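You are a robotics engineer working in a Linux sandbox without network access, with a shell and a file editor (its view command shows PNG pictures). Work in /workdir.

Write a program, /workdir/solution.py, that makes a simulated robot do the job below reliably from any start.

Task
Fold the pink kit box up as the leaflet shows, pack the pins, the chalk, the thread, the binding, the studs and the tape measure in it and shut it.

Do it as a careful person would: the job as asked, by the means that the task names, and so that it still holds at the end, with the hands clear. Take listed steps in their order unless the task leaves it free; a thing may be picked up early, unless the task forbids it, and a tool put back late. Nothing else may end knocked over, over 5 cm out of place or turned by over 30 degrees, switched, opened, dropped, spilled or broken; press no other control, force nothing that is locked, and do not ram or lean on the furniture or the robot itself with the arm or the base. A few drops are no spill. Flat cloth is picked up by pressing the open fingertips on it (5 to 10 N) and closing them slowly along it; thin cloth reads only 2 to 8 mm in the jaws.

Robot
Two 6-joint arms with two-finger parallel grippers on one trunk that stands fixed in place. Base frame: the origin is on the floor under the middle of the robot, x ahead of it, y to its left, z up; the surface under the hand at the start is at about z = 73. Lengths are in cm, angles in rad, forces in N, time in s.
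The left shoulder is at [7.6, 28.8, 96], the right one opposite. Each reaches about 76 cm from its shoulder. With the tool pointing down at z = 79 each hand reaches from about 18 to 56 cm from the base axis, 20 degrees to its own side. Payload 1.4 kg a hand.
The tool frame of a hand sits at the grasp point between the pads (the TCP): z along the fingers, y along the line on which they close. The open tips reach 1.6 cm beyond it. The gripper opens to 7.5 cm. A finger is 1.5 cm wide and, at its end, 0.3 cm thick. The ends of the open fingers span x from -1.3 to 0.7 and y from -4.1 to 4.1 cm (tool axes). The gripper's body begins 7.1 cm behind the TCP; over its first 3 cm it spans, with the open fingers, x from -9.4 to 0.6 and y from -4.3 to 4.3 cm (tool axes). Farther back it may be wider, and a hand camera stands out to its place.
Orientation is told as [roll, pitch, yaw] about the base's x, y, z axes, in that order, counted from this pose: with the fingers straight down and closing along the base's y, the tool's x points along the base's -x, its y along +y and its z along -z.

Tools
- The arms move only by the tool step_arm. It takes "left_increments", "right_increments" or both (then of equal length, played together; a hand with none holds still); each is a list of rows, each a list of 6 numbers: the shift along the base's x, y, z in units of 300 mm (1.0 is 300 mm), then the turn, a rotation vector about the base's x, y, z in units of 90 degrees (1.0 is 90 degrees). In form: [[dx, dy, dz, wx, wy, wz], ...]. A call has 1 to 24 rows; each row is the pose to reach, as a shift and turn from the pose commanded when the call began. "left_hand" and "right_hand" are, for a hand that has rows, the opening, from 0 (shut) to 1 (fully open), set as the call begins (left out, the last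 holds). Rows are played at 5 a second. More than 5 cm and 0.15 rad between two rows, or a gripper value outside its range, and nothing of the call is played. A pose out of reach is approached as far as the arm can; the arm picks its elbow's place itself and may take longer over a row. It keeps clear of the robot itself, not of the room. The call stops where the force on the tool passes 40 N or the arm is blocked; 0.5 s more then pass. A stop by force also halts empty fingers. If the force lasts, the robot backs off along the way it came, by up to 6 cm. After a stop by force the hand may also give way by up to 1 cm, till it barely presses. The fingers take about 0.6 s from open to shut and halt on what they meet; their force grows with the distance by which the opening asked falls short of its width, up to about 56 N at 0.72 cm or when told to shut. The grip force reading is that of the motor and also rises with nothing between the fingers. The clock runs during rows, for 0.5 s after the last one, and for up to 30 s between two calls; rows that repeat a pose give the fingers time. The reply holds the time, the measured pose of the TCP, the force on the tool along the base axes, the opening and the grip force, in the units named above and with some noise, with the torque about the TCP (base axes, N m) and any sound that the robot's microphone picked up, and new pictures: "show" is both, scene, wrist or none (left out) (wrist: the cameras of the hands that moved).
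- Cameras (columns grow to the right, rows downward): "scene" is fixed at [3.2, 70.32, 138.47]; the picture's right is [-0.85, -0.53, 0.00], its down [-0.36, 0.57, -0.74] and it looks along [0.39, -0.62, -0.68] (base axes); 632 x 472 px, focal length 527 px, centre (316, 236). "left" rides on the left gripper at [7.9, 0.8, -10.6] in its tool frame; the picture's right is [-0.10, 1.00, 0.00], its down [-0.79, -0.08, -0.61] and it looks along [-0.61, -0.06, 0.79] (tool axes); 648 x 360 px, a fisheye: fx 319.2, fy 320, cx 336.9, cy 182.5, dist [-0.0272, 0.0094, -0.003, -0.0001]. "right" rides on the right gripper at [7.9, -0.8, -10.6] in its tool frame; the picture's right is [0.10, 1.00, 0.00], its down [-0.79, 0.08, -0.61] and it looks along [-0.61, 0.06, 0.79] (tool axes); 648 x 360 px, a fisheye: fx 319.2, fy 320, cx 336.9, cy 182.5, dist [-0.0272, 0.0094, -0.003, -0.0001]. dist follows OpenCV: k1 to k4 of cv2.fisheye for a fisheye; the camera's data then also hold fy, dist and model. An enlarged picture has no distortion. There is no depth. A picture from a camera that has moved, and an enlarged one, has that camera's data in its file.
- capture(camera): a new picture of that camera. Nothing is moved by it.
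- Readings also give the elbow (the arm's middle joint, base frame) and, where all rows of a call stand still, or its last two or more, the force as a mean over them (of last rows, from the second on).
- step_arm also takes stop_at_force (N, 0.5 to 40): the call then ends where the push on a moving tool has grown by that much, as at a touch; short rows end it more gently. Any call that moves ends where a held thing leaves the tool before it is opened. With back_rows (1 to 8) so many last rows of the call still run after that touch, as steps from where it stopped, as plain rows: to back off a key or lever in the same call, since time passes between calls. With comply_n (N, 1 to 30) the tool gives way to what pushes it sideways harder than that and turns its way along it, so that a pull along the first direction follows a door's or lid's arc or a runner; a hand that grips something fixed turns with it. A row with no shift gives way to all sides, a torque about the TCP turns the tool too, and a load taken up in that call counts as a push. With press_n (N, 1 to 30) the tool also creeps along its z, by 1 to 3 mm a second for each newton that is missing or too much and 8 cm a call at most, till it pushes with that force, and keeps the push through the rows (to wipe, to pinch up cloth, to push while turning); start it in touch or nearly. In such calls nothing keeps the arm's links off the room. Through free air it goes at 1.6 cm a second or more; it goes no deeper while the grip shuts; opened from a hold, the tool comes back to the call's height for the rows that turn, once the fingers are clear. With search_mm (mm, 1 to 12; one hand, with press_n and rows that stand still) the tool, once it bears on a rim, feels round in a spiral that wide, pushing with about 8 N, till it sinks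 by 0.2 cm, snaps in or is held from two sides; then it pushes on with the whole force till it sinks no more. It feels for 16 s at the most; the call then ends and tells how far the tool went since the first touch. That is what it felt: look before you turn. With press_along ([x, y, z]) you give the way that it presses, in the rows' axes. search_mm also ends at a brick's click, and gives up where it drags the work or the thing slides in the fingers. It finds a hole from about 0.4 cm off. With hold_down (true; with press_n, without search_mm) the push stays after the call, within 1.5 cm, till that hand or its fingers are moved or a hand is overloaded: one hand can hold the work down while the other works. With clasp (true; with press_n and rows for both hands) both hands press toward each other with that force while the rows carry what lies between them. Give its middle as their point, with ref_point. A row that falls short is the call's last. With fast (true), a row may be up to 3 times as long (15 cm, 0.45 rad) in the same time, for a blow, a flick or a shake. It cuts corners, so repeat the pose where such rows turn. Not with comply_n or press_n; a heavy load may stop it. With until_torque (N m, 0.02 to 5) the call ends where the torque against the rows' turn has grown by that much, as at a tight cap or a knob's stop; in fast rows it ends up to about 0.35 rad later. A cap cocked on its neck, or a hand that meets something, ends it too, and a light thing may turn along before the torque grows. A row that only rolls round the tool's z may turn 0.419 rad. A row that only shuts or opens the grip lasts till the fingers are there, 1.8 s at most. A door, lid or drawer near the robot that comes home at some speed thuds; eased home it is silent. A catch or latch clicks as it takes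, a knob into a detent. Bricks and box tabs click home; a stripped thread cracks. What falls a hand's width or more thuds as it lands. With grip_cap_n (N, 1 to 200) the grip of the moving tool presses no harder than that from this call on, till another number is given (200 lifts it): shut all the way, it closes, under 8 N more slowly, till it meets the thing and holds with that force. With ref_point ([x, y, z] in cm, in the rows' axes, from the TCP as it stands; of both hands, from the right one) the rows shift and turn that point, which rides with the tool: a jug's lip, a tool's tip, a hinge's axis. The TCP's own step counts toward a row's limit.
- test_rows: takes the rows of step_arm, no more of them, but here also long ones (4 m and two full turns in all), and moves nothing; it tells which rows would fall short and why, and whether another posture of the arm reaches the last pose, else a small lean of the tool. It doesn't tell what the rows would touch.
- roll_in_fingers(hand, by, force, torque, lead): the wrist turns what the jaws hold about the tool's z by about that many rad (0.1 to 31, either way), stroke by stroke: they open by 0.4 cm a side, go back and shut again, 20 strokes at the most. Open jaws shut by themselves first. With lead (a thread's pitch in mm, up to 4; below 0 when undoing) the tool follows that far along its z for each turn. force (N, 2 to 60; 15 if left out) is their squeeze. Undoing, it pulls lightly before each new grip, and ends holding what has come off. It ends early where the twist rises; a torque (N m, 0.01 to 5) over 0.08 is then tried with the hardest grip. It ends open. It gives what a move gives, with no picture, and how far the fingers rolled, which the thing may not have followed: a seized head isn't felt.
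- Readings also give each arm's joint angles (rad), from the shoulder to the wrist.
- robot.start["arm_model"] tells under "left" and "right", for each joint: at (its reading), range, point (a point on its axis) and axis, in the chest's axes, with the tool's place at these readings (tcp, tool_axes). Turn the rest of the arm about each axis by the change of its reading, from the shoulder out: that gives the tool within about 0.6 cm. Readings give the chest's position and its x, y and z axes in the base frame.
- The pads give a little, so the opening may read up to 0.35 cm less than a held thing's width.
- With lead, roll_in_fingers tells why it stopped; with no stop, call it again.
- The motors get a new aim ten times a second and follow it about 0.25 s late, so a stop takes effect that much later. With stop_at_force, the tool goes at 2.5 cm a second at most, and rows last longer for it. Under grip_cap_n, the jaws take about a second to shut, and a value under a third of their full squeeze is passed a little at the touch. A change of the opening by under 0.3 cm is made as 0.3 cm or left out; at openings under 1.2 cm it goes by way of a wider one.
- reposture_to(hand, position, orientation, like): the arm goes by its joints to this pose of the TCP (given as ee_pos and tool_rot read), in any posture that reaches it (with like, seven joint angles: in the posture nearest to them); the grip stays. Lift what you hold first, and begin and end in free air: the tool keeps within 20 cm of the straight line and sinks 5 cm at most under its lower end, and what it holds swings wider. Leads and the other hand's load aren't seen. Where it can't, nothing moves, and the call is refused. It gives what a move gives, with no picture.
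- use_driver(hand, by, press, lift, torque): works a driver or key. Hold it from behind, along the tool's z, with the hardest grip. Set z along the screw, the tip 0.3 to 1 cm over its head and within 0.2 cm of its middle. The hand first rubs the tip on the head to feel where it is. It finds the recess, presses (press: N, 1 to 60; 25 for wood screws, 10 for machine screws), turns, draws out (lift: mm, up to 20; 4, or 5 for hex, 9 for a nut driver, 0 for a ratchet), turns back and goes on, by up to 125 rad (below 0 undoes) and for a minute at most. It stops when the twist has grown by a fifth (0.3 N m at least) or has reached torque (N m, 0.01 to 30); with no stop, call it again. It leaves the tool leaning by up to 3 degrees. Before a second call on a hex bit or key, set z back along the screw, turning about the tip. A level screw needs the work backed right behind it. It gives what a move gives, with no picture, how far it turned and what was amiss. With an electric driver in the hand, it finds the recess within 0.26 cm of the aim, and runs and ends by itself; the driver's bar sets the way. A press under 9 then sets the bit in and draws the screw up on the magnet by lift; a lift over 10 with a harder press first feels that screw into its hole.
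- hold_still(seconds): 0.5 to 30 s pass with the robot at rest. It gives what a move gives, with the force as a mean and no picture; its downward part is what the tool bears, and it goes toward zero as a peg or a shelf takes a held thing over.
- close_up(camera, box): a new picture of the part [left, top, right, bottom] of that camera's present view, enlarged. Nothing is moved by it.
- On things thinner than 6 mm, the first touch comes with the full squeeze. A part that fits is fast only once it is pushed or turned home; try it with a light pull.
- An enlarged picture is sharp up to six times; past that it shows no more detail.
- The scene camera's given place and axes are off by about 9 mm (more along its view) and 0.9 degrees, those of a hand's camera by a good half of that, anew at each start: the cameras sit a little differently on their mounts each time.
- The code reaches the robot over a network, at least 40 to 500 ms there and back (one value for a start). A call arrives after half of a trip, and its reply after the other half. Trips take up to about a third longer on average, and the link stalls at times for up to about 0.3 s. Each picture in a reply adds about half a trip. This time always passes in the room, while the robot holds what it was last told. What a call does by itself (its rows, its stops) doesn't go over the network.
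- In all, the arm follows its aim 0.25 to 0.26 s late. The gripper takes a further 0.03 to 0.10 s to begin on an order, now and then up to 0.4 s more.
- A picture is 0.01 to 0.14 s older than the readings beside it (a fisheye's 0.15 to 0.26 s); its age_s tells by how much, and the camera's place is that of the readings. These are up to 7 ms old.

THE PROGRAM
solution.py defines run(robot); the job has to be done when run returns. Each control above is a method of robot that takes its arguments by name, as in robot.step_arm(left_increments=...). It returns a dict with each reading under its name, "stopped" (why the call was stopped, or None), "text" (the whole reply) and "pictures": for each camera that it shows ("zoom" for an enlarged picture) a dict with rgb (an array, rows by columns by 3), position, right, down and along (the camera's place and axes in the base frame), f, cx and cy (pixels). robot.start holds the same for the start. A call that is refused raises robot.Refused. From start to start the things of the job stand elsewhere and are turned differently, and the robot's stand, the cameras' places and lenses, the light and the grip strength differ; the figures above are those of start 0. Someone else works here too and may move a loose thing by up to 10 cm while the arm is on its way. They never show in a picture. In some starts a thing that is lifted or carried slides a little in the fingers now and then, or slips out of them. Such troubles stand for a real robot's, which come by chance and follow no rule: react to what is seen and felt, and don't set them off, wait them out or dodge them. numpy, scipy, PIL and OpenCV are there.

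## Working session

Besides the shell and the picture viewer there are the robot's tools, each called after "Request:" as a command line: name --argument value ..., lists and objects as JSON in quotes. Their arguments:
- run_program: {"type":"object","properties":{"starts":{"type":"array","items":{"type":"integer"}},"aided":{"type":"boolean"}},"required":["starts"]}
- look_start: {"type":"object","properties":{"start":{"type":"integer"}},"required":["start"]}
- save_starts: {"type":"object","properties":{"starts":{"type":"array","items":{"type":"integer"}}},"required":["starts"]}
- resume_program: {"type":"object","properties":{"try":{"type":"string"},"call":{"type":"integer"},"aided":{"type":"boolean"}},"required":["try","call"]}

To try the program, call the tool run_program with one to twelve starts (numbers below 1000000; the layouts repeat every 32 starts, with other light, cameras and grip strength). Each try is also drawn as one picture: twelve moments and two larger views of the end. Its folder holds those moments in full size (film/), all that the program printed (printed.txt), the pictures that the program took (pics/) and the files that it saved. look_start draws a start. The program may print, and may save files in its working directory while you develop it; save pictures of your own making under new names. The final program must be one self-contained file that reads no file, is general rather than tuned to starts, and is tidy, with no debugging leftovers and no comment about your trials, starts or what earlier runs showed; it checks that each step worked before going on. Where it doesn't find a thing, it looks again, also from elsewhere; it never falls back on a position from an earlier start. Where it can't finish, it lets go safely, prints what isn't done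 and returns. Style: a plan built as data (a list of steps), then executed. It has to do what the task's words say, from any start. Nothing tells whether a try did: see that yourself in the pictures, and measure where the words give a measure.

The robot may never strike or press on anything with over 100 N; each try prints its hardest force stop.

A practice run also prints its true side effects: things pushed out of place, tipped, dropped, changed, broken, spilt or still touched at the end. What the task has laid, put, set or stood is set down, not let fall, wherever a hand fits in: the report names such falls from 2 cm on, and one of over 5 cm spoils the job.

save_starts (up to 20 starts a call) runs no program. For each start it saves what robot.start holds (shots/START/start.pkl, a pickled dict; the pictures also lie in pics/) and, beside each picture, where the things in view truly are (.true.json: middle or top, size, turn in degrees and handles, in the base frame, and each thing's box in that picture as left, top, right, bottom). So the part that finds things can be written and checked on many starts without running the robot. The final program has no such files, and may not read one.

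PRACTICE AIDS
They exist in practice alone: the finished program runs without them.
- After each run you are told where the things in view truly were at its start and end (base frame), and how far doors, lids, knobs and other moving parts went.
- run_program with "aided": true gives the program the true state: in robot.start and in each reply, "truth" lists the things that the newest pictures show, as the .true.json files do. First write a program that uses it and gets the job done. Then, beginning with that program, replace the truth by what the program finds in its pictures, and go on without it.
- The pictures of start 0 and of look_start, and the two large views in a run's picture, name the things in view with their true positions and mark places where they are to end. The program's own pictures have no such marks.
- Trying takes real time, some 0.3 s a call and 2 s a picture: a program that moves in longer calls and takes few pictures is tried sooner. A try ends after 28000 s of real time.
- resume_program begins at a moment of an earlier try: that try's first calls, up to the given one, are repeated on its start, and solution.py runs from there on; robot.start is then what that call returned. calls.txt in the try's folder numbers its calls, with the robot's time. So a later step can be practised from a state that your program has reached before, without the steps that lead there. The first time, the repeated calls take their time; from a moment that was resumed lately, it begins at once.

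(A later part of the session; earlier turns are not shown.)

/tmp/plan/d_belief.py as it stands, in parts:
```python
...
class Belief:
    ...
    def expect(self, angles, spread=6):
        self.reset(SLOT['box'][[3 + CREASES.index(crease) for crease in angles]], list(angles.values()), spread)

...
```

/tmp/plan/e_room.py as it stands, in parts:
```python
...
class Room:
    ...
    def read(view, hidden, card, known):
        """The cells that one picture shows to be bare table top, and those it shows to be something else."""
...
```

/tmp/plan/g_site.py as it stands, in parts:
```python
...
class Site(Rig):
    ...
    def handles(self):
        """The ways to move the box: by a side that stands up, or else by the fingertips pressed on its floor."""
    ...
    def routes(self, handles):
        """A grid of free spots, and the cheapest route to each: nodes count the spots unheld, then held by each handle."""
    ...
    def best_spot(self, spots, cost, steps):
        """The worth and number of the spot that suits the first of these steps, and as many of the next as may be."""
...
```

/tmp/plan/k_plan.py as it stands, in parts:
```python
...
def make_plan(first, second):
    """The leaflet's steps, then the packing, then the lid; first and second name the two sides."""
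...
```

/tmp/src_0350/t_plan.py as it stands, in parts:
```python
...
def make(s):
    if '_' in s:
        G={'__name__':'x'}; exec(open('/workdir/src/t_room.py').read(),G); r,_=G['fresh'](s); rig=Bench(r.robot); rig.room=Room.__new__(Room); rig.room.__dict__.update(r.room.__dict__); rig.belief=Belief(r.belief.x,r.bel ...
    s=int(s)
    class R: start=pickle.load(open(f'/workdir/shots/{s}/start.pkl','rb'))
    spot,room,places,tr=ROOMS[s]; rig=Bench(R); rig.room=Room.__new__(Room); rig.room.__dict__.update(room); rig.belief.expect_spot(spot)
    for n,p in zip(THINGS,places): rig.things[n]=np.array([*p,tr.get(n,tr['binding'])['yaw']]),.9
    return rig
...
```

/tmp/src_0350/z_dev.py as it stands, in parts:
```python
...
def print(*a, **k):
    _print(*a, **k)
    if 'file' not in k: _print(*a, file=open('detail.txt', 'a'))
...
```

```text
start 111: the program ran to its end; ended at 1908 s after 781 calls; force stops 0; side effects: none; picture: runs/104_start111/film.png
truly, at the start (base frame, cm): pink kit box middle [41.7, 11.1, 73.1], turned -33.0 degrees; pins middle [40.7, -36.3, 74.8], turned 175.0 degrees; pink kit box inside top [41.8, 11.3, 73.3], turned -33.0 degrees; chalk middle [32.6, -26.0, 74.7], turned 165.0 degrees; thread middle [43.4, -18.5, 74.8], turned 179.0 degrees; binding middle [33.9, -17.1, 74.8], turned 168.0 degrees; studs middle [31.2, -34.9, 74.8], turned 171.0 degrees; tape measure middle [41.9, -27.4, 74.8], turned 171.0 degrees; pink kit box left front ear middle [24.9, 9.1, 73.1], turned to -0.0 degrees (shut 90.0, open 0.0); small work board middle [37.3, -26.7, 73.4], turned 171.0 degrees; pink kit box inner wall middle [33.0, -2.3, 73.1], turned to -0.0 degrees (shut 90.0, open 0.0); pink kit box wall top middle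 [34.5, -0.1, 73.1], turned to -0.0 degrees (shut 90.0, open 0.0); pink kit box front wall middle [35.9, 2.2, 73.1], turned to -0.0 degrees (shut 90.0, open 0.0); pink kit box left side middle [30.7, 18.2, 73.1], turned to 0.0 degrees (shut 90.0, open 0.0); pink kit box right front ear middle [46.8, -5.0, 73.1], turned to -0.0 degrees (shut 90.0, open 0.0); pink kit box right side middle [52.7, 4.0, 73.1], turned to 0.0 degrees (shut 90.0, open 0.0)
truly, at the end (base frame, cm): pink kit box middle [37.4, 3.4, 73.1], turned 8.0 degrees; pink kit box inside top [37.4, 3.6, 73.3], turned 8.0 degrees; small work board middle [37.3, -26.7, 73.4], turned 171.0 degrees; pink kit box back wall middle [36.3, 11.6, 75.6], turned to 87.5 degrees (shut 90.0, open 0.0); pink kit box wall top middle [38.5, -4.4, 78.0], turned to 83.7 degrees (shut 90.0, open 0.0); pink kit box left back ear middle [28.4, 10.1, 75.6], turned to 89.4 degrees (shut 90.0, open 0.0); pink kit box lid middle [37.3, 4.1, 77.8], turned to 93.8 degrees (shut 90.0, open 0.0); pink kit box front wall middle [38.5, -4.7, 75.6], turned to 89.4 degrees (shut 90.0, open 0.0); pink kit box right lid wing middle [47.4, 5.2, 75.9], turned to 92.3 degrees (shut 90.0, open 0.0); pink kit box inner wall middle [38.4, -4.0, 75.7], turned to 95.4 degrees (shut 90.0, open 0.0); pink kit box lid flap middle [38.4, -3.5, 75.6], turned to 85.9 degrees (shut 90.0, open 0.0); pink kit box right side middle [48.0, 4.9, 75.6], turned to 89.4 degrees (shut 90.0, open 0.0); pink kit box left lid wing middle [27.3, 2.5, 75.9], turned to 92.6 degrees (shut 90.0, open 0.0); pink kit box left side middle [26.8, 2.0, 75.6], turned to 89.6 degrees (shut 90.0, open 0.0)
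truly, parts that move: pink kit box left front ear turns from 90 (shut) to 0 (open) degrees: -0 at the start, -18.6 to 147.4 on the way, 89.6 at the end; pink kit box inner wall turns from 90 (shut) to 0 (open) degrees: -0 at the start, -0 to 124.3 on the way, 95.4 at the end; pink kit box wall top turns from 90 (shut) to 0 (open) degrees: -0 at the start, -0.7 to 85.1 on the way, 83.7 at the end; pink kit box front wall turns from 90 (shut) to 0 (open) degrees: -0 at the start, -0.2 to 90.6 on the way, 89.4 at the end; pink kit box left side turns from 90 (shut) to 0 (open) degrees: 0 at the start, 0 to 144.2 on the way, 89.6 at the end; pink kit box right front ear turns from 90 (shut) to 0 (open) degrees: -0 at the start, -19.5 to 154.7 on the way, 89.6 at the end; pink kit box right side turns from 90 (shut) to 0 (open) degrees: 0 at the start, 0 to 144.6 on the way, 89.4 at the end; pink kit box left back ear turns from 90 (shut) to 0 (open) degrees: 0 at the start, -18.9 to 145.1 on the way, 89.4 at the end
While turning in the right back ear: the arm fell short
While packing the binding: the jaws did not close on the binding
The box is folded, packed and shut.
cpu 164

start 112: the program ran to its end; ended at 1589 s after 659 calls; force stops 0; side effects: none; picture: runs/104_start112/film.png
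truly, at the start (base frame, cm): pink kit box middle [36.9, 13.4, 73.1], turned -98.0 degrees; pins middle [34.8, -22.7, 74.8], turned 33.0 degrees; pink kit box inside top [37.1, 13.4, 73.3], turned -98.0 degrees; chalk middle [47.5, -25.9, 74.7], turned 23.0 degrees; thread middle [43.5, -38.4, 74.8], turned 37.0 degrees; binding middle [51.9, -33.7, 74.8], turned 26.0 degrees; studs middle [43.1, -18.0, 74.8], turned 29.0 degrees; tape measure middle [39.3, -30.5, 74.8], turned 29.0 degrees; small work board middle [43.3, -28.2, 73.4], turned 29.0 degrees; pink kit box right front ear middle [24.5, 1.9, 73.1], turned to -0.0 degrees (shut 90.0, open 0.0); pink kit box right side middle [35.1, 0.5, 73.1], turned to 0.0 degrees (shut 90.0, open 0.0); pink kit box front wall middle [26.4, 14.9, 73.1], turned to -0.0 degrees (shut 90.0, open 0.0); pink kit box wall top middle [23.7, 15.2, 73.1], turned to -0.0 degrees (shut 90.0, open 0.0); pink kit box inner wall middle [21.1, 15.6, 73.1], turned to -0.0 degrees (shut 90.0, open 0.0); pink kit box right back ear middle [45.5, -1.0, 73.1], turned to 0.0 degrees (shut 90.0, open 0.0); pink kit box back wall middle [47.4, 11.9, 73.1], turned to -0.0 degrees (shut 90.0, open 0.0)
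truly, at the end (base frame, cm): pink kit box middle [33.8, 2.7, 73.1], turned 1.0 degrees; small work board middle [43.3, -28.2, 73.4], turned 29.0 degrees; pink kit box back wall middle [33.6, 11.0, 75.6], turned to 87.5 degrees (shut 90.0, open 0.0); pink kit box wall top middle [33.9, -5.2, 78.0], turned to 80.7 degrees (shut 90.0, open 0.0); pink kit box left back ear middle [25.7, 10.4, 75.6], turned to 89.7 degrees (shut 90.0, open 0.0); pink kit box lid middle [33.8, 3.4, 77.8], turned to 93.8 degrees (shut 90.0, open 0.0); pink kit box front wall middle [33.9, -5.5, 75.6], turned to 89.5 degrees (shut 90.0, open 0.0); pink kit box right lid wing middle [43.9, 3.3, 75.9], turned to 92.6 degrees (shut 90.0, open 0.0); pink kit box inner wall middle [33.9, -4.8, 75.7], turned to 98.3 degrees (shut 90.0, open 0.0); pink kit box lid flap middle [33.9, -4.3, 75.6], turned to 85.9 degrees (shut 90.0, open 0.0); pink kit box right side middle [44.5, 2.9, 75.6], turned to 89.5 degrees (shut 90.0, open 0.0); pink kit box left lid wing middle [23.6, 2.9, 75.9], turned to 92.1 degrees (shut 90.0, open 0.0)
truly, parts that move: pink kit box right front ear turns from 90 (shut) to 0 (open) degrees: -0 at the start, -19.2 to 153.9 on the way, 89.6 at the end; pink kit box right side turns from 90 (shut) to 0 (open) degrees: 0 at the start, 0 to 144.4 on the way, 89.5 at the end; pink kit box front wall turns from 90 (shut) to 0 (open) degrees: -0 at the start, -0.5 to 90.6 on the way, 89.5 at the end; pink kit box wall top turns from 90 (shut) to 0 (open) degrees: -0 at the start, -1.7 to 82 on the way, 80.7 at the end; pink kit box inner wall turns from 90 (shut) to 0 (open) degrees: -0 at the start, -0 to 126.8 on the way, 98.3 at the end; pink kit box right back ear turns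 from 90 (shut) to 0 (open) degrees: 0 at the start, -19.5 to 147.4 on the way, 89.4 at the end; pink kit box back wall turns from 90 (shut) to 0 (open) degrees: -0 at the start, -1.2 to 90.5 on the way, 87.5 at the end; pink kit box left side turns from 90 (shut) to 0 (open) degrees: 0 at the start, 0 to 143.3 on the way, 89.5 at the end
The box is folded, packed and shut.
cpu 133

start 113: the program ran to its end; ended at 1585 s after 642 calls; force stops 0; side effects: none; picture: runs/104_start113/film.png
truly, at the start (base frame, cm): pink kit box middle [40.9, 13.9, 73.1], turned 56.0 degrees; pins middle [28.5, -35.8, 74.8], turned 140.0 degrees; pink kit box inside top [40.8, 14.0, 73.3], turned 56.0 degrees; chalk middle [27.8, -22.6, 74.7], turned 130.0 degrees; thread middle [40.9, -22.8, 74.8], turned 144.0 degrees; binding middle [34.0, -16.1, 74.8], turned 133.0 degrees; studs middle [21.5, -29.1, 74.8], turned 136.0 degrees; tape measure middle [34.6, -29.1, 74.8], turned 136.0 degrees; pink kit box left side middle [33.7, 3.0, 73.1], turned to 0.0 degrees (shut 90.0, open 0.0); pink kit box left back ear middle [24.9, 8.9, 73.1], turned to 0.0 degrees (shut 90.0, open 0.0); small work board middle [31.2, -25.9, 73.4], turned 136.0 degrees; pink kit box left front ear middle [42.6, -2.9, 73.1], turned to -0.0 degrees (shut 90.0, open 0.0); pink kit box left lid wing middle [16.8, 15.5, 73.1], turned to 0.0 degrees (shut 90.0, open 0.0); pink kit box back wall middle [32.1, 19.8, 73.1], turned to -0.0 degrees (shut 90.0, open 0.0); pink kit box front wall middle [49.7, 8.0, 73.1], turned to -0.0 degrees (shut 90.0, open 0.0); pink kit box lid middle [23.8, 25.4, 73.1], turned to 0.0 degrees (shut 90.0, open 0.0)
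truly, at the end (base frame, cm): pink kit box middle [33.0, 12.2, 73.1], turned 7.0 degrees; pink kit box back wall middle [32.1, 20.4, 75.6], turned to 87.5 degrees (shut 90.0, open 0.0); small work board middle [31.2, -25.9, 73.4], turned 136.0 degrees; pink kit box lid middle [33.0, 12.9, 77.7], turned to 94.4 degrees (shut 90.0, open 0.0); pink kit box right lid wing middle [43.0, 13.8, 75.8], turned to 92.3 degrees (shut 90.0, open 0.0); pink kit box right side middle [43.6, 13.4, 75.6], turned to 90.0 degrees (shut 90.0, open 0.0); pink kit box left back ear middle [24.2, 19.1, 75.6], turned to 89.5 degrees (shut 90.0, open 0.0); pink kit box wall top middle [33.9, 4.4, 78.0], turned to 82.7 degrees (shut 90.0, open 0.0); pink kit box left lid wing middle [22.9, 11.5, 75.8], turned to 92.9 degrees (shut 90.0, open 0.0); pink kit box inner wall middle [33.9, 4.8, 75.7], turned to 96.4 degrees (shut 90.0, open 0.0); pink kit box left side middle [22.4, 11.0, 75.6], turned to 89.6 degrees (shut 90.0, open 0.0); pink kit box front wall middle [34.0, 4.1, 75.6], turned to 89.4 degrees (shut 90.0, open 0.0); kit box leaflet middle [75.6, 18.9, 86.3], turned -87.0 degrees
truly, parts that move: pink kit box left side turns from 90 (shut) to 0 (open) degrees: 0 at the start, 0 to 143.7 on the way, 89.6 at the end; pink kit box left back ear turns from 90 (shut) to 0 (open) degrees: 0 at the start, -17.6 to 145.4 on the way, 89.5 at the end; pink kit box left front ear turns from 90 (shut) to 0 (open) degrees: -0 at the start, -17.2 to 147.3 on the way, 89.6 at the end; pink kit box left lid wing turns from 90 (shut) to 0 (open) degrees: 0 at the start, 0 to 157.2 on the way, 92.9 at the end; pink kit box back wall turns from 90 (shut) to 0 (open) degrees: -0 at the start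, -1.3 to 90.5 on the way, 87.5 at the end; pink kit box front wall turns from 90 (shut) to 0 (open) degrees: -0 at the start, -0.2 to 90.5 on the way, 89.4 at the end; pink kit box lid turns from 90 (shut) to 0 (open) degrees: 0 at the start, -0.2 to 94.4 on the way, 94.4 at the end; pink kit box right back ear turns from 90 (shut) to 0 (open) degrees: 0 at the start, -20.1 to 154.5 on the way, 89.4 at the end
The box is folded, packed and shut.
cpu 104

start 114: the program ran to its end; ended at 2125 s after 868 calls; force stops 0; side effects: none; picture: runs/104_start114/film.png
truly, at the start (base frame, cm): pink kit box middle [42.4, 15.1, 73.1], turned -88.0 degrees; pins middle [56.7, -8.7, 74.8], turned -57.0 degrees; pink kit box inside top [42.6, 15.1, 73.3], turned -88.0 degrees; chalk middle [53.6, -21.5, 74.7], turned -67.0 degrees; thread middle [41.0, -17.6, 74.8], turned -53.0 degrees; binding middle [45.8, -26.0, 74.8], turned -64.0 degrees; studs middle [61.4, -17.1, 74.8], turned -61.0 degrees; tape measure middle [49.0, -13.3, 74.8], turned -61.0 degrees; pink kit box right front ear middle [32.1, 1.7, 73.1], turned to -0.0 degrees (shut 90.0, open 0.0); pink kit box front wall middle [31.9, 14.8, 73.1], turned to -0.0 degrees (shut 90.0, open 0.0); pink kit box wall top middle [29.1, 14.7, 73.1], turned to -0.0 degrees (shut 90.0, open 0.0); pink kit box inner wall middle [26.4, 14.6, 73.1], turned to -0.0 degrees (shut 90.0, open 0.0); pink kit box right side middle [42.9, 2.0, 73.1], turned to 0.0 degrees (shut 90.0, open 0.0); pink kit box left front ear middle [31.3, 27.8, 73.1], turned to -0.0 degrees (shut 90.0, open 0.0); pink kit box right back ear middle [53.4, 2.4, 73.1], turned to 0.0 degrees (shut 90.0, open 0.0); pink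 kit box back wall middle [53.0, 15.5, 73.1], turned to -0.0 degrees (shut 90.0, open 0.0)
truly, at the end (base frame, cm): pink kit box middle [36.3, 6.9, 73.1], turned 5.0 degrees; pink kit box inside top [36.3, 7.1, 73.3], turned 5.0 degrees; pink kit box back wall middle [35.6, 15.1, 75.6], turned to 87.5 degrees (shut 90.0, open 0.0); pink kit box lid middle [36.2, 7.6, 77.7], turned to 94.2 degrees (shut 90.0, open 0.0); pink kit box left back ear middle [27.7, 14.0, 75.6], turned to 89.4 degrees (shut 90.0, open 0.0); small work board middle [51.2, -17.3, 73.4], turned -61.0 degrees; pink kit box right side middle [46.9, 7.8, 75.6], turned to 89.5 degrees (shut 90.0, open 0.0); pink kit box wall top middle [37.0, -0.9, 78.0], turned to 83.8 degrees (shut 90.0, open 0.0); pink kit box left lid wing middle [26.2, 6.5, 75.9], turned to 92.6 degrees (shut 90.0, open 0.0); pink kit box left side middle [25.7, 6.0, 75.6], turned to 89.6 degrees (shut 90.0, open 0.0); pink kit box front wall middle [37.0, -1.3, 75.6], turned to 89.4 degrees (shut 90.0, open 0.0); pink kit box inner wall middle [36.9, -0.6, 75.7], turned to 95.3 degrees (shut 90.0, open 0.0)
truly, parts that move: pink kit box right front ear turns from 90 (shut) to 0 (open) degrees: -0 at the start, -18 to 154.2 on the way, 89.6 at the end; pink kit box front wall turns from 90 (shut) to 0 (open) degrees: -0 at the start, -0.2 to 90.6 on the way, 89.4 at the end; pink kit box wall top turns from 90 (shut) to 0 (open) degrees: -0 at the start, -0.9 to 85.1 on the way, 83.8 at the end; pink kit box inner wall turns from 90 (shut) to 0 (open) degrees: -0 at the start, -0.1 to 127.6 on the way, 95.3 at the end; pink kit box right side turns from 90 (shut) to 0 (open) degrees: 0 at the start, 0 to 144 on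 the way, 89.5 at the end; pink kit box left front ear turns from 90 (shut) to 0 (open) degrees: -0 at the start, -14.5 to 146.8 on the way, 89.6 at the end; pink kit box right back ear turns from 90 (shut) to 0 (open) degrees: 0 at the start, -18.4 to 154.3 on the way, 89.6 at the end; pink kit box back wall turns from 90 (shut) to 0 (open) degrees: -0 at the start, -2.1 to 90.5 on the way, 87.5 at the end
While packing the chalk: the jaws did not close on the chalk
While packing the chalk: the jaws did not close on the chalk
While packing the chalk: the jaws did not close on the chalk
While packing the studs: the studs lay elsewhere
The box is folded, packed and shut.
cpu 165

start 115: the program ran to its end; ended at 2227 s after 825 calls; force stops 0; side effects: none; picture: runs/104_start115/film.png
truly, at the start (base frame, cm): pink kit box middle [48.1, 23.5, 73.1], turned 43.0 degrees; pins middle [39.0, -13.5, 74.8], turned 74.0 degrees; pink kit box inside top [48.0, 23.7, 73.3], turned 43.0 degrees; chalk middle [50.7, -7.6, 74.7], turned 64.0 degrees; thread middle [55.9, -19.7, 74.8], turned 78.0 degrees; binding middle [59.2, -10.7, 74.8], turned 67.0 degrees; studs middle [42.3, -4.5, 74.8], turned 70.0 degrees; tape measure middle [47.5, -16.4, 74.8], turned 70.0 degrees; pink kit box left side middle [38.5, 14.7, 73.1], turned to 0.0 degrees (shut 90.0, open 0.0); pink kit box left back ear middle [31.4, 22.5, 73.1], turned to 0.0 degrees (shut 90.0, open 0.0); pink kit box left front ear middle [45.8, 6.8, 73.1], turned to -0.0 degrees (shut 90.0, open 0.0); small work board middle [49.1, -12.1, 73.4], turned 70.0 degrees; pink kit box left lid wing middle [25.1, 30.8, 73.1], turned to 0.0 degrees (shut 90.0, open 0.0); pink kit box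 back wall middle [41.0, 31.3, 73.1], turned to -0.0 degrees (shut 90.0, open 0.0); pink kit box front wall middle [55.3, 15.7, 73.1], turned to -0.0 degrees (shut 90.0, open 0.0); pink kit box lid middle [34.2, 38.8, 73.1], turned to 0.0 degrees (shut 90.0, open 0.0)
truly, at the end (base frame, cm): pink kit box middle [33.1, 12.1, 73.1], turned 3.0 degrees; pink kit box back wall middle [32.6, 20.3, 75.6], turned to 88.1 degrees (shut 90.0, open 0.0); pink kit box lid middle [33.0, 12.7, 77.7], turned to 93.9 degrees (shut 90.0, open 0.0); pink kit box right lid wing middle [43.1, 13.0, 75.8], turned to 92.5 degrees (shut 90.0, open 0.0); pink kit box right side middle [43.7, 12.7, 75.6], turned to 89.5 degrees (shut 90.0, open 0.0); pink kit box left back ear middle [24.7, 19.4, 75.6], turned to 90.4 degrees (shut 90.0, open 0.0); small work board middle [49.1, -12.1, 73.4], turned 70.0 degrees; pink kit box wall top middle [33.5, 4.2, 78.0], turned to 83.7 degrees (shut 90.0, open 0.0); pink kit box left lid wing middle [22.9, 12.0, 75.8], turned to 92.3 degrees (shut 90.0, open 0.0); pink kit box left side middle [22.4, 11.5, 75.6], turned to 89.5 degrees (shut 90.0, open 0.0); pink kit box inner wall middle [33.5, 4.6, 75.7], turned to 95.4 degrees (shut 90.0, open 0.0); pink kit box front wall middle [33.5, 3.9, 75.6], turned to 89.4 degrees (shut 90.0, open 0.0)
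truly, parts that move: pink kit box left side turns from 90 (shut) to 0 (open) degrees: 0 at the start, 0 to 143.9 on the way, 89.5 at the end; pink kit box left back ear turns from 90 (shut) to 0 (open) degrees: 0 at the start, -18.1 to 147.4 on the way, 90.4 at the end; pink kit box left front ear turns from 90 (shut) to 0 (open) degrees: -0 at the start, -17.7 to 147.5 on the way, 89.6 at the end; pink kit box left lid wing turns from 90 (shut) to 0 (open) degrees: 0 at the start, 0 to 156.3 on the way, 92.3 at the end; pink kit box back wall turns from 90 (shut) to 0 (open) degrees: -0 at the start, -1.8 to 90.5 on the way, 88.1 at the end; pink kit box front wall turns from 90 (shut) to 0 (open) degrees: -0 at the start, -0.2 to 90.7 on the way, 89.4 at the end; pink kit box lid turns from 90 (shut) to 0 (open) degrees: 0 at the start, -0.2 to 93.9 on the way, 93.9 at the end; pink kit box right back ear turns from 90 (shut) to 0 (open) degrees: 0 at the start, -18.5 to 154.6 on the way, 89.4 at the end
While packing the chalk: the chalk lay elsewhere
While packing the chalk: the chalk slipped out
While packing the chalk: the chalk slipped out
The box is folded, packed and shut.
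cpu 168

start 116: the program ran to its end; ended at 2035 s after 817 calls; force stops 1, the hardest at 40 N; side effects: none; picture: runs/104_start116/film.png
truly, at the start (base frame, cm): pink kit box middle [39.4, 11.8, 73.1], turned -82.0 degrees; pins middle [38.1, -27.7, 74.8], turned -168.0 degrees; pink kit box inside top [39.6, 11.8, 73.3], turned -82.0 degrees; chalk middle [27.4, -20.1, 74.7], turned -178.0 degrees; thread middle [35.7, -9.9, 74.8], turned -164.0 degrees; binding middle [26.2, -11.2, 74.8], turned -175.0 degrees; studs middle [28.6, -29.0, 74.8], turned -172.0 degrees; tape measure middle [36.7, -18.8, 74.8], turned -172.0 degrees; small work board middle [32.2, -19.4, 73.4], turned -172.0 degrees; pink kit box wall top middle [26.2, 10.0, 73.1], turned to -0.0 degrees (shut 90.0, open 0.0); pink kit box front wall middle [28.9, 10.4, 73.1], turned to -0.0 degrees (shut 90.0, open 0.0); pink kit box inner wall middle [23.6, 9.6, 73.1], turned to -0.0 degrees (shut 90.0, open 0.0); pink kit box right front ear middle [30.6, -2.6, 73.1], turned to -0.0 degrees (shut 90.0, open 0.0); pink kit box right side middle [41.2, -1.1, 73.1], turned to 0.0 degrees (shut 90.0, open 0.0); pink kit box left front ear middle [27.0, 23.3, 73.1], turned to -0.0 degrees (shut 90.0, open 0.0); pink kit box left side middle [37.6, 24.8, 73.1], turned to 0.0 degrees (shut 90.0, open 0.0)
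truly, at the end (base frame, cm): pink kit box middle [42.1, 8.3, 73.1], turned 8.0 degrees; pink kit box inside top [42.1, 8.4, 73.3], turned 8.0 degrees; pink kit box back wall middle [41.1, 16.5, 75.6], turned to 87.5 degrees (shut 90.0, open 0.0); pink kit box left back ear middle [33.2, 15.0, 75.6], turned to 89.4 degrees (shut 90.0, open 0.0); pink kit box lid middle [42.0, 9.0, 77.7], turned to 94.1 degrees (shut 90.0, open 0.0); small work board middle [32.2, -19.4, 73.4], turned -172.0 degrees; pink kit box left lid wing middle [32.0, 7.4, 75.9], turned to 92.4 degrees (shut 90.0, open 0.0); pink kit box right side middle [52.7, 9.7, 75.6], turned to 89.5 degrees (shut 90.0, open 0.0); pink kit box left side middle [31.6, 6.9, 75.6], turned to 89.8 degrees (shut 90.0, open 0.0); pink kit box wall top middle [43.2, 0.5, 78.0], turned to 83.7 degrees (shut 90.0, open 0.0); pink kit box lid flap middle [43.1, 1.3, 75.5], turned to 85.6 degrees (shut 90.0, open 0.0); pink kit box inner wall middle [43.1, 0.9, 75.7], turned to 95.4 degrees (shut 90.0, open 0.0); pink kit box front wall middle [43.2, 0.2, 75.6], turned to 89.4 degrees (shut 90.0, open 0.0)
truly, parts that move: pink kit box wall top turns from 90 (shut) to 0 (open) degrees: -0 at the start, -0.8 to 85 on the way, 83.7 at the end; pink kit box front wall turns from 90 (shut) to 0 (open) degrees: -0 at the start, -0.2 to 90.7 on the way, 89.4 at the end; pink kit box inner wall turns from 90 (shut) to 0 (open) degrees: -0 at the start, -0.2 to 125.2 on the way, 95.4 at the end; pink kit box right front ear turns from 90 (shut) to 0 (open) degrees: -0 at the start, -17.8 to 154.5 on the way, 89.6 at the end; pink kit box right side turns from 90 (shut) to 0 (open) degrees: 0 at the start, 0 to 143.9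 on the way, 89.5 at the end; pink kit box left front ear turns from 90 (shut) to 0 (open) degrees: -0 at the start, -14.2 to 147.6 on the way, 89.6 at the end; pink kit box left side turns from 90 (shut) to 0 (open) degrees: 0 at the start, 0 to 142.8 on the way, 89.8 at the end; pink kit box left back ear turns from 90 (shut) to 0 (open) degrees: 0 at the start, -14.5 to 147.6 on the way, 89.4 at the end
While lifting the right side: stopped in row 1 (left hand): the force on the tool passed its limit at 40 N (the readings are from after the stop); the commanded pose is now the measured one
While folding the left wing: the flap is not between the jaws
While packing the chalk: the chalk lay elsewhere
The box is folded, packed and shut.
cpu 157
```

```bash
cd /workdir; ls -la runs/104_start110 | head -20; cat runs/104_start110/printed.txt; tail -5 runs/104_start110/calls.txt; tail -4 runs/104_start110/detail.txt | cut -c1-200; echo; awk '/== (19|20) /{p=1} p' runs/104_start109/detail.txt | grep -v " see " | cut -c1-220 | head -50
```

```text
total 7652
drwxr-xr-x   4 agent agent    4096 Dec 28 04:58 .
drwxr-xr-x 166 agent agent    4096 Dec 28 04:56 ..
-rw-r--r--   1 agent agent     733 Jan  1  1970 calls.txt
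-rw-r--r--   1 agent agent     676 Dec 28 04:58 detail.txt
drwxr-xr-x   2 agent agent    4096 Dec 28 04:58 film
-rw-r--r--   1 agent agent 1258214 Jan  1  1970 film.png
-rw-r--r--   1 agent agent    1092 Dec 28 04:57 free.txt
-rw-r--r--   1 agent agent 6410754 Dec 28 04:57 looks.pkl
drwxr-xr-x   2 agent agent    4096 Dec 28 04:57 pics
-rw-r--r--   1 agent agent       0 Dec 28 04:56 printed.txt
-rw-r--r--   1 agent agent  128184 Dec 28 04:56 solution.py
36 99.1 s step_arm
37 99.2 s capture
38 105.7 s step_arm
39 106.5 s step_arm
40 106.5 s capture
88 see l 0.93 (37,20,-61) e[-0.4 -0.2 -0.6]
99 see l 0.95 (37,20,-60) e[-0.3 -0.3 -0.4]
106 see l 0.76 !bw6/15 (37,20,-60) e[-0.3 -0.2 -0.1]
106 things {'pins': 0.6, 'chalk': 0.7, 'thread': 0.5, 'binding': 0.4, 'studs': 0.7, 'tape measure': 0.8}

1671 == 20 packing the pins Hold(hand='right', pitch=-24, turn=180, cant=4) 2.0
1680  thing pins True [0.04, 0.85] [0.8 1.  1.1]  
While packing the pins: the jaws did not close on the pins
1765 == 20 packing the pins Hold(hand='right', pitch=-24, turn=180, cant=4) 2.0
1771  thing pins True [0.04, 0.91] [0.6 0.9 1.2]  
1794  thing pins False [] [1.2 0.7 2.3]  [-6.1 -3.2 90. ]
1805  thing pins True [0.1, 0.11, 0.32, 1.07] [0.3 0.5 0.2]  [-6.9 -3.4 88.4]
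1808 == 22 packing the chalk Hold(hand='right', pitch=-12, turn=180, cant=0) 2.0
1817  thing chalk True [0.04] [0.5 0.7 1.4]  
1840  thing chalk True [0.07, 0.22] [ 0.3  0.4 -0.2]  [ 4.8  3.7 89. ]
1843 == 24 packing the thread Hold(hand='right', pitch=0, turn=180, cant=0) 2.0
1847  thing thread True [0.04] [0.5 0.6 1.5]  
1870  thing thread True [0.08] [0.3 0.7 1.8]  [ 5.1 -3.  91. ]
1873 == 26 packing the binding Hold(hand='right', pitch=0, turn=180, cant=0) 2.0
1877  thing binding True [0.05] [0.6 0.5 1.4]  
1899  thing binding True [0.03, 0.14] [0.3 0.3 0.9]  [-6.9  3.6 90.4]
1902 == 28 packing the studs Hold(hand='right', pitch=0, turn=90, cant=0) 2.0
1911  thing studs True [0.03] [ 1.6  1.  -0. ]  
1915 STOP stopped in row 3 (right hand): the force on the tool passed its limit at 40 N (the readings are from after the stop); the commanded pose is now the measured one []
While packing the studs: stopped in row 3 (right hand): the force on the tool passed its limit at 40 N (the readings are from after the stop); the commanded pose is now the measured one
1993 == 28 packing the studs Hold(hand='right', pitch=0, turn=90, cant=-4) 2.0
1999  thing studs True [0.03] [ 1.  1. -0.]  
2028  thing studs True [0.08] [0.3 0.3 0. ]  [-0.1 -3.1 -5.3]
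2031 == 30 packing the tape measure Hold(hand='right', pitch=0, turn=90, cant=0) 1.8
2042  thing tape measure True [0.05] [ 0.7  1.3 -0. ]  
2059 STOP None ['right hand out of reach, approached as far as the arm can: row 2 (row 2: joint 4 at its end (1 is at the shoulder); short by 0.8 cm and 0.087 rad)']
While packing the tape measure: the arm fell short
2061 ['heard: thud']
2132 == 30 packing the tape measure Hold(hand='right', pitch=0, turn=90, cant=0) 1.8
2140  thing tape measure False [] [ 15.6 -15.6   0. ] 1 
2145  thing tape measure True [0.07] [ 0.  -1.5  0. ] 1 [  1.5  -5.7 -20.8]
While packing the tape measure: the tape measure lay elsewhere
2222 == 31 raising the back wall ([0, 0], 1, 0) 1.4
2316 == 32 shutting the lid ([0, 0], 1, 0) 1.4
2368 STOP stopped in row 2 (right hand): the held thing left the tool; the commanded pose is now the measured one []
The box is folded, packed and shut.
cpu 159
```

```bash
cd /workdir && free -m; cat /sys/fs/cgroup/memory.max /sys/fs/cgroup/memory.peak /sys/fs/cgroup/memory.events 2>/dev/null; dmesg 2>/dev/null | tail -5; df -h /workdir /tmp | cat; du -sh runs; cat > /tmp/h5.py <<'E'
import sys,resource,tracemalloc
src=open('/workdir/src/t_plan.py').read().split("if __name__")[0]; exec(src)
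rss=lambda:resource.getrusage(resource.RUSAGE_SELF).ru_maxrss//1024
rig=make('099_78'); print('loaded',rss()); tracemalloc.start()
def peak(tag): print(tag,[v>>20 for v in tracemalloc.get_traced_memory()],rss()); tracemalloc.reset_peak()
plan=make_plan('left','right')
for k in (0,1):
    H=rig.handles(); spots,cost,_=rig.routes(H); peak(f'routes {len(H)} {len(spots)}')
    w,s=rig.best_spot(spots,cost,plan[k:2]); peak('best'); rig.belief.expect(plan[k].outcome)
rig.belief.expect({'left side':85,'right side':85}); H=rig.handles(); spots,cost,_=rig.routes(H); peak(f'routes {len(H)} {len(spots)}')
w,s=rig.best_spot(spots,cost,plan[4:]); peak('best')
E
python3 /tmp/h5.py
```

```text
               total        used        free      shared  buff/cache   available
Mem:            3984         387        3350          13         497        3597
Swap:              0           0           0
Filesystem      Size  Used Avail Use% Mounted on
/dev/vda        252G   16G   66G  20% /
/dev/vda        252G   16G   66G  20% /
14G	runs
loaded 191
routes 8 11886 [0, 451] 634
best [0, 3] 634
routes 22 11968 [1, 445] 641
best [1, 17] 641
routes 24 12988 [1, 428] 659
best [1, 124] 659
```

```bash
cd /workdir && grep -H "STOP None" runs/104*/detail.txt runs/102*/detail.txt runs/099*/detail.txt runs/098*/detail.txt | sed 's/.detail.txt//; s/runs.//; s/STOP None//; s/out of reach, approached as far as the arm can//; s/(1 is at the shoulder)//' | cut -c1-170; sed -n 60,160p src/a_base.py
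```

```text
104_start106:1392  ["right hand : row 1 (row 1: the arm can't take that pose from this posture; short by 0.9 cm and 0.035 rad"]
104_start108:1012  ['right hand : row 9 (row 9: the arm would meet the other arm; short by 1.4 cm and 0.0 rad)']
104_start108:1260  ['right hand : row 9 (row 9: the arm would meet the other arm; short by 0.4 cm and 0.0 rad)']
104_start109:307  ["left hand : row 1 (row 1: the arm can't take that pose from this posture; short by 0.0 cm and 0.052 rad)"]
104_start109:2059  ['right hand : row 2 (row 2: joint 4 at its end ; short by 0.8 cm and 0.087 rad)']
104_start111:895  ['right hand : row 7 (row 7: the arm would meet the other arm; short by 1.7 cm and 0.0 rad)']
104_start111:896  ['left hand : row 1 (row 1: the arm would meet the other arm; short by 0.7 cm and 0.017 rad)']
099_start77:243  ["left hand : row 16 (row 16: the arm would meet the robot's body; short by 0.3 cm and 0.105 rad)"]
098_start61:609  ['right hand : row 9 (row 9: the arm would meet the other arm; short by 0.6 cm and 0.0 rad)']
098_start61:1240  ["right hand : row 4 (row 4: the arm would meet the robot's body; short by 0.5 cm and 0.0 rad)"]
098_start65:1052  ['right hand : row 10 (row 10: the arm would meet the other arm; short by 1.6 cm and 0.0 rad)']
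098_start65:1054  ['left hand : row 1 (row 1: the arm would meet the other arm; short by 0.5 cm and 0.0 rad)']
098_start65:1204  ['right hand : row 10 (row 10: the arm would meet the other arm; short by 1.1 cm and 0.0 rad)']


def rot(axis, angle):
    return turned(np.radians(angle) * np.asarray(axis, float))


def pose(place, axes):
    place, axes = np.asarray(place, float), np.asarray(axes, float)
    result = np.zeros(np.broadcast_shapes(place.shape[:-1], axes.shape[:-2]) + (4, 4))
    result[..., :3, :3], result[..., :3, 3], result[..., 3, 3] = axes, place, 1
    return result


def axes_of(z, x):
    """Axes with the given z, and with x as near as it can be to the given one."""
    z = unit(np.asarray(z, float))
    x = unit(x - z * dot(x, z)[..., None])
    return np.stack([x, np.cross(z, x), z], -1)


def lying(spot):
    """The pose of something that lies on the table at (x, y, yaw)."""
    spot = np.asarray(spot, float)
    (c, s), zero = np.moveaxis(polar(spot[..., 2]), -1, 0), 0 * spot[..., 0]
    return pose(np.stack([spot[..., 0], spot[..., 1], zero + TABLE], -1),
                axes_of(np.stack([zero, zero, zero + 1], -1), np.stack([c, s, zero], -1)))


def carried(T, points):
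    """Points given in the frame T, in the outer frame."""
    return np.asarray(points, float) @ np.swapaxes(T[..., :3, :3], -1, -2) + T[..., None, :3, 3]


def twisted(T, twist):
    """The pose T shifted by twist[:3] and turned about its own origin by twist[3:]."""
    return pose(T[..., :3, 3] + twist[..., :3], turned(twist[..., 3:]) @ T[..., :3, :3])


def twist_to(start, end):
    turn = end[..., :3, :3] @ np.swapaxes(start[..., :3, :3], -1, -2)
    return np.concatenate([end[..., :3, 3] - start[..., :3, 3], Rotation.from_matrix(turn).as_rotvec()], -1)


# ---------------------------------------------------------------- the arms

SHOULDER = {hand: np.array([6.0, 30.0 * SIGN[hand], 96.0]) for hand in HANDS}
NECK, UPPER, FORE, WRIST, HAND, CRANK = 2.0, 26.4, 25.22, 7.4, 16.65, 4.35
ELBOW_BEND = 0.24
TIP = 1.6
JAWS = 7.5
LIMITS = np.array([[-2.58, 3.02], [-1.536, 2.059], [0.36, 3.054], [-1.536, 1.536], [0.035, 3.107], [-2.059, 2.059]]).T
STIFFNESS = np.array([8000, 8000, 8000, 1000, 1000, 1000.0])
FRICTION = np.radians([0.13, 0.33, 0.3, 0.25, 0.2, 0.28])
LINK_MASS = np.array([1.47, 0.98, 0.47, 0.4, 0.75])
MAX_LEAN = 8.7
FINGERS_DOWN = np.diag([-1.0, 1.0, -1.0])

# Balls (x, y, z, radius) in the tool frame that wrap the open gripper, its wrist and its camera.
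BALLS = np.array([(x, s * y, z, r) for s in (1, -1) for x, y, z, r in (
    (0, 4, 0.4, 1.6), (-1, 4, -3, 2.5), (-0.8, 4.7, -5.9, 2.8), (-4.6, 4.4, -4.8, 2.7), (-7.9, 4.95, -6.65, 2.5))]
    + [(-CRANK, 0, -9, 4.5), (-CRANK, 0, -13, 3.3), (-CRANK, 0, -HAND, 3.4),
       (8.6, 0.8, -12.4, 2.2), (4.8, 0, -12.4, 1.7), (1, 0, -13, 1.8)])
BEAM_MIDDLE, BEAM_HALF = np.array([0, 0, 82.8]), np.array([15.4, 43, 3])


def joints(hand, T):
    """The joint angles that put the tool at T; out of reach, the elbow's lies beyond its limit."""
    x, z = T[..., :3, 0], T[..., :3, 2]
    wrist = T[..., :3, 3] - HAND * z - CRANK * x - SHOULDER[hand]
    ahead = unit(wrist * (1, 1, 0))
    across = np.cross(UP, ahead)
    sideways = dot(z, across)
    link = unit(z - across * sideways[..., None])
    end = wrist - WRIST * link
    out, up = dot(end, ahead) - NECK, end[..., 2]
    span = np.hypot(out, up) + 1e-9
    upper = np.arctan2(up, out) + np.arccos(np.clip((UPPER ** 2 + span ** 2 - FORE ** 2) / (2 * UPPER * span), -1, 1))
    fore = np.arctan2(up - UPPER * np.sin(upper), out - UPPER * np.cos(upper))
    pitch = np.arctan2(link[..., 2], dot(link, ahead))
    pitch = np.where(pitch > 1.6, pitch - 2 * np.pi, pitch)
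    x0 = np.cross(across, link)
    return np.stack([-SIGN[hand] * np.arctan2(ahead[..., 1], ahead[..., 0]), np.pi / 2 - upper,
                     ELBOW_BEND + upper - fore, fore - pitch - ELBOW_BEND,
                     np.pi / 2 + SIGN[hand] * np.arcsin(np.clip(sideways, -1, 1)),
                     -SIGN[hand] * np.arctan2(dot(x, np.cross(z, x0)), dot(x, x0))], -1)


def chain(hand, q):
    """The tool's pose, and a point and the axis of each joint, at the joint angles q."""
    s, q = SIGN[hand], np.moveaxis(q, -1, 0)[..., None]
    ahead = X * np.cos(q[0]) - s * Y * np.sin(q[0])
    across = np.cross(UP, ahead)
    pitches = np.pi / 2 - np.cumsum([q[1], q[2] - ELBOW_BEND, q[3] + ELBOW_BEND], 0)
    upper, fore, link = ahead * np.cos(pitches) + UP * np.sin(pitches)
    points = SHOULDER[hand] + np.cumsum([0 * ahead, NECK * ahead, UPPER * upper, FORE * fore, WRIST * link, 0 * ahead], 0)
    z = link * np.sin(q[4]) - s * across * np.cos(q[4])
    x0 = np.cross(across, link)
    x = x0 * np.cos(q[5]) - s * np.cross(z, x0) * np.sin(q[5])
    axes = [0 * ahead - s * UP, across, across, across, -s * x0, -s * z]
    return pose(points[5] + HAND * z + CRANK * x, axes_of(z, x)), np.stack(list(points), -2), np.stack(axes, -2)
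```

```bash
cd /workdir && sed -n 160,247p src/a_base.py; awk '$2>2040 && $2<2066' runs/104_start109/calls.txt; awk '$2>2030 && $2<2066' runs/104_start109/free.txt; grep -E "^(20[4-6]|30[0-9]) " runs/104_start109/detail.txt | cut -c1-200
```

```text
PARKED = {hand: chain(hand, np.array([0.0, -0.2, 1.75, 0.85, np.pi / 2, 0]))[0] for hand in HANDS}


def leaned(hand, q, point, force):
    """The joint angles to command so that the soft arm, held at q, presses with this force at this point.

    Also how far beyond the tool the whole force takes the command; no more than MAX_LEAN of that is given.
    """
    T, points, axes = chain(hand, q)
    give = dot(np.cross(axes, point[..., None, :] - points), force[..., None, :]) / STIFFNESS
    shift = norm(chain(hand, q + give)[0][..., :3, 3] - T[..., :3, 3])
    return q + give * np.minimum(1, MAX_LEAN / (shift + 1e-9))[..., None], shift


def balls(hand, T):
    return carried(T, BALLS[:, :3] * (1, SIGN[hand], 1))


def box_distance(offsets):
    return norm(np.maximum(offsets, 0)) + np.minimum(reduce(np.maximum, np.moveaxis(offsets, -1, 0)), 0)


def trunk_gap(hand, T):
    """The gap between the gripper and the robot's beam and shoulders."""
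    at = balls(hand, T)
    beam = box_distance(abs(at - BEAM_MIDDLE) - BEAM_HALF)
    shoulder = box_distance(np.stack([np.hypot(at[..., 0] - 7, abs(at[..., 1]) - 30) - 5.8, abs(at[..., 2] - 96) - 10], -1))
    return (np.minimum(beam, shoulder) - BALLS[:, 3]).min(-1)


def off_the_trunk(hand, T):
    """The pose T, shifted away from the trunk if the robot would refuse it as too near."""
    for _ in range(3):
        gap, *beside = trunk_gap(hand, twisted(T, 0.1 * np.eye(4, 6, -1)))
        T = twisted(T, np.r_[unit(np.array(beside) - gap) * max(0, 0.6 - gap), 0, 0, 0])
    return T


def joint_room(q):
    return np.minimum(q - LIMITS[0], LIMITS[1] - q).min(-1)


def within_limits(q):
    """Joint angles that the arm can take; an elbow that is too straight bends without tilting the hand."""
    q = q + max(0, LIMITS[0, 2] + 0.005 - q[2]) * np.array([0, -0.5, 1, -0.5, 0, 0])
    return np.clip(q, LIMITS[0] + 0.005, LIMITS[1] - 0.005)


MOTOR = 3.3
ARM_RADII = np.r_[BALLS[:, 3], MOTOR, MOTOR, np.full(14, 3.6)]


def motor_balls(hand, points, axes):
    """The middles of the balls that wrap the motor standing out from the wrist, given the arm's joints."""
    return points[..., 4:5, :] + SIGN[hand] * axes[..., 4:5, :] * np.array([[4.5], [7]])


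def arm_balls(hand, T):
    """The middles of the balls that wrap the whole arm; their sizes are ARM_RADII."""
    _, points, axes = chain(hand, joints(hand, T))
    stops = np.r_[np.linspace(1.1, 1.85, 6), np.linspace(2, 3, 7), 3.5]
    links = np.maximum(0, 1 - abs(stops[:, None] - np.arange(6))) @ points
    return np.concatenate([balls(hand, T), motor_balls(hand, points, axes), links], -2)


def arms_gap(hand, T, other_T):
    """The gap between one arm with its tool at T and the other with its tool at other_T."""
    own, other = arm_balls(hand, T), arm_balls(OTHER[hand], other_T)
    return (norm(own[..., None, :] - other[..., None, :, :]) - ARM_RADII[:, None] - ARM_RADII).min((-1, -2))


def finger_slice(height, width, count=2):
    """Points on the inner and outer faces of both fingers, so far above their tips."""
    back = np.interp(height, (0, 1.05, 3.25, 5.2, 6.2, 6.65), (-0.65, -1.35, -3.35, -5.35, -7.35, -9.4))
    return np.array([[(x, s * (width / 2 + y), TIP - height) for x in np.linspace(back, 0.6, count)
                      for y in (0, 0.25 + 0.344 * min(height, 6.7))] for s in (1, -1)])


@lru_cache
def gripper_skin(width):
    """Points (x, y, z, radius) on the gripper, opened this wide, from 2.5 cm above its tips on."""
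    skin = [(*point, 0) for height, count in ((3, 4), (4, 4), (5, 5), (5.8, 6), (6.65, 8), (7.8, 8))
            for point in finger_slice(height, width, count).reshape(-1, 3)]
    skin += [(x, y, TIP - h, 0) for x in np.linspace(-9.4, 0.6, 7) for y in np.linspace(-4.4, 4.4, 5) for h in (8.4, 10.3)]
    skin += [(-CRANK, 0, TIP - h, 3) for h in (13, 16, 19, 22)] + [(x, 0, -12.2, 1) for x in (0, 1.5, 3, 4.5, 6)]
    return np.array(skin + [(8.3, 0, -12, 2.6)])
715 2042.2 s step_arm
716 2042.6 s capture
717 2044.5 s step_arm
718 2046.2 s step_arm
719 2050.0 s step_arm
720 2052.0 s step_arm
721 2057.8 s step_arm
722 2059.2 s step_arm
723 2060.8 s step_arm
724 2065.9 s step_arm
r 2042 0.45 0.37 0.13 0.2 -0.26 1.3 -0.86 0.22 0.48 0.2 1.01 0.95 1.25 1.6 1.81
r 2044 0.27 -0.02 0.15 0.04 0.06 0.97 -0.35 -0.36 0.3 0.19 1.05 1.02 1.14 1.6 1.81
307 STOP None ["left hand out of reach, approached as far as the arm can: row 1 (row 1: the arm can't take that pose from this posture; short by 0.0 cm and 0.052 rad)"]
```

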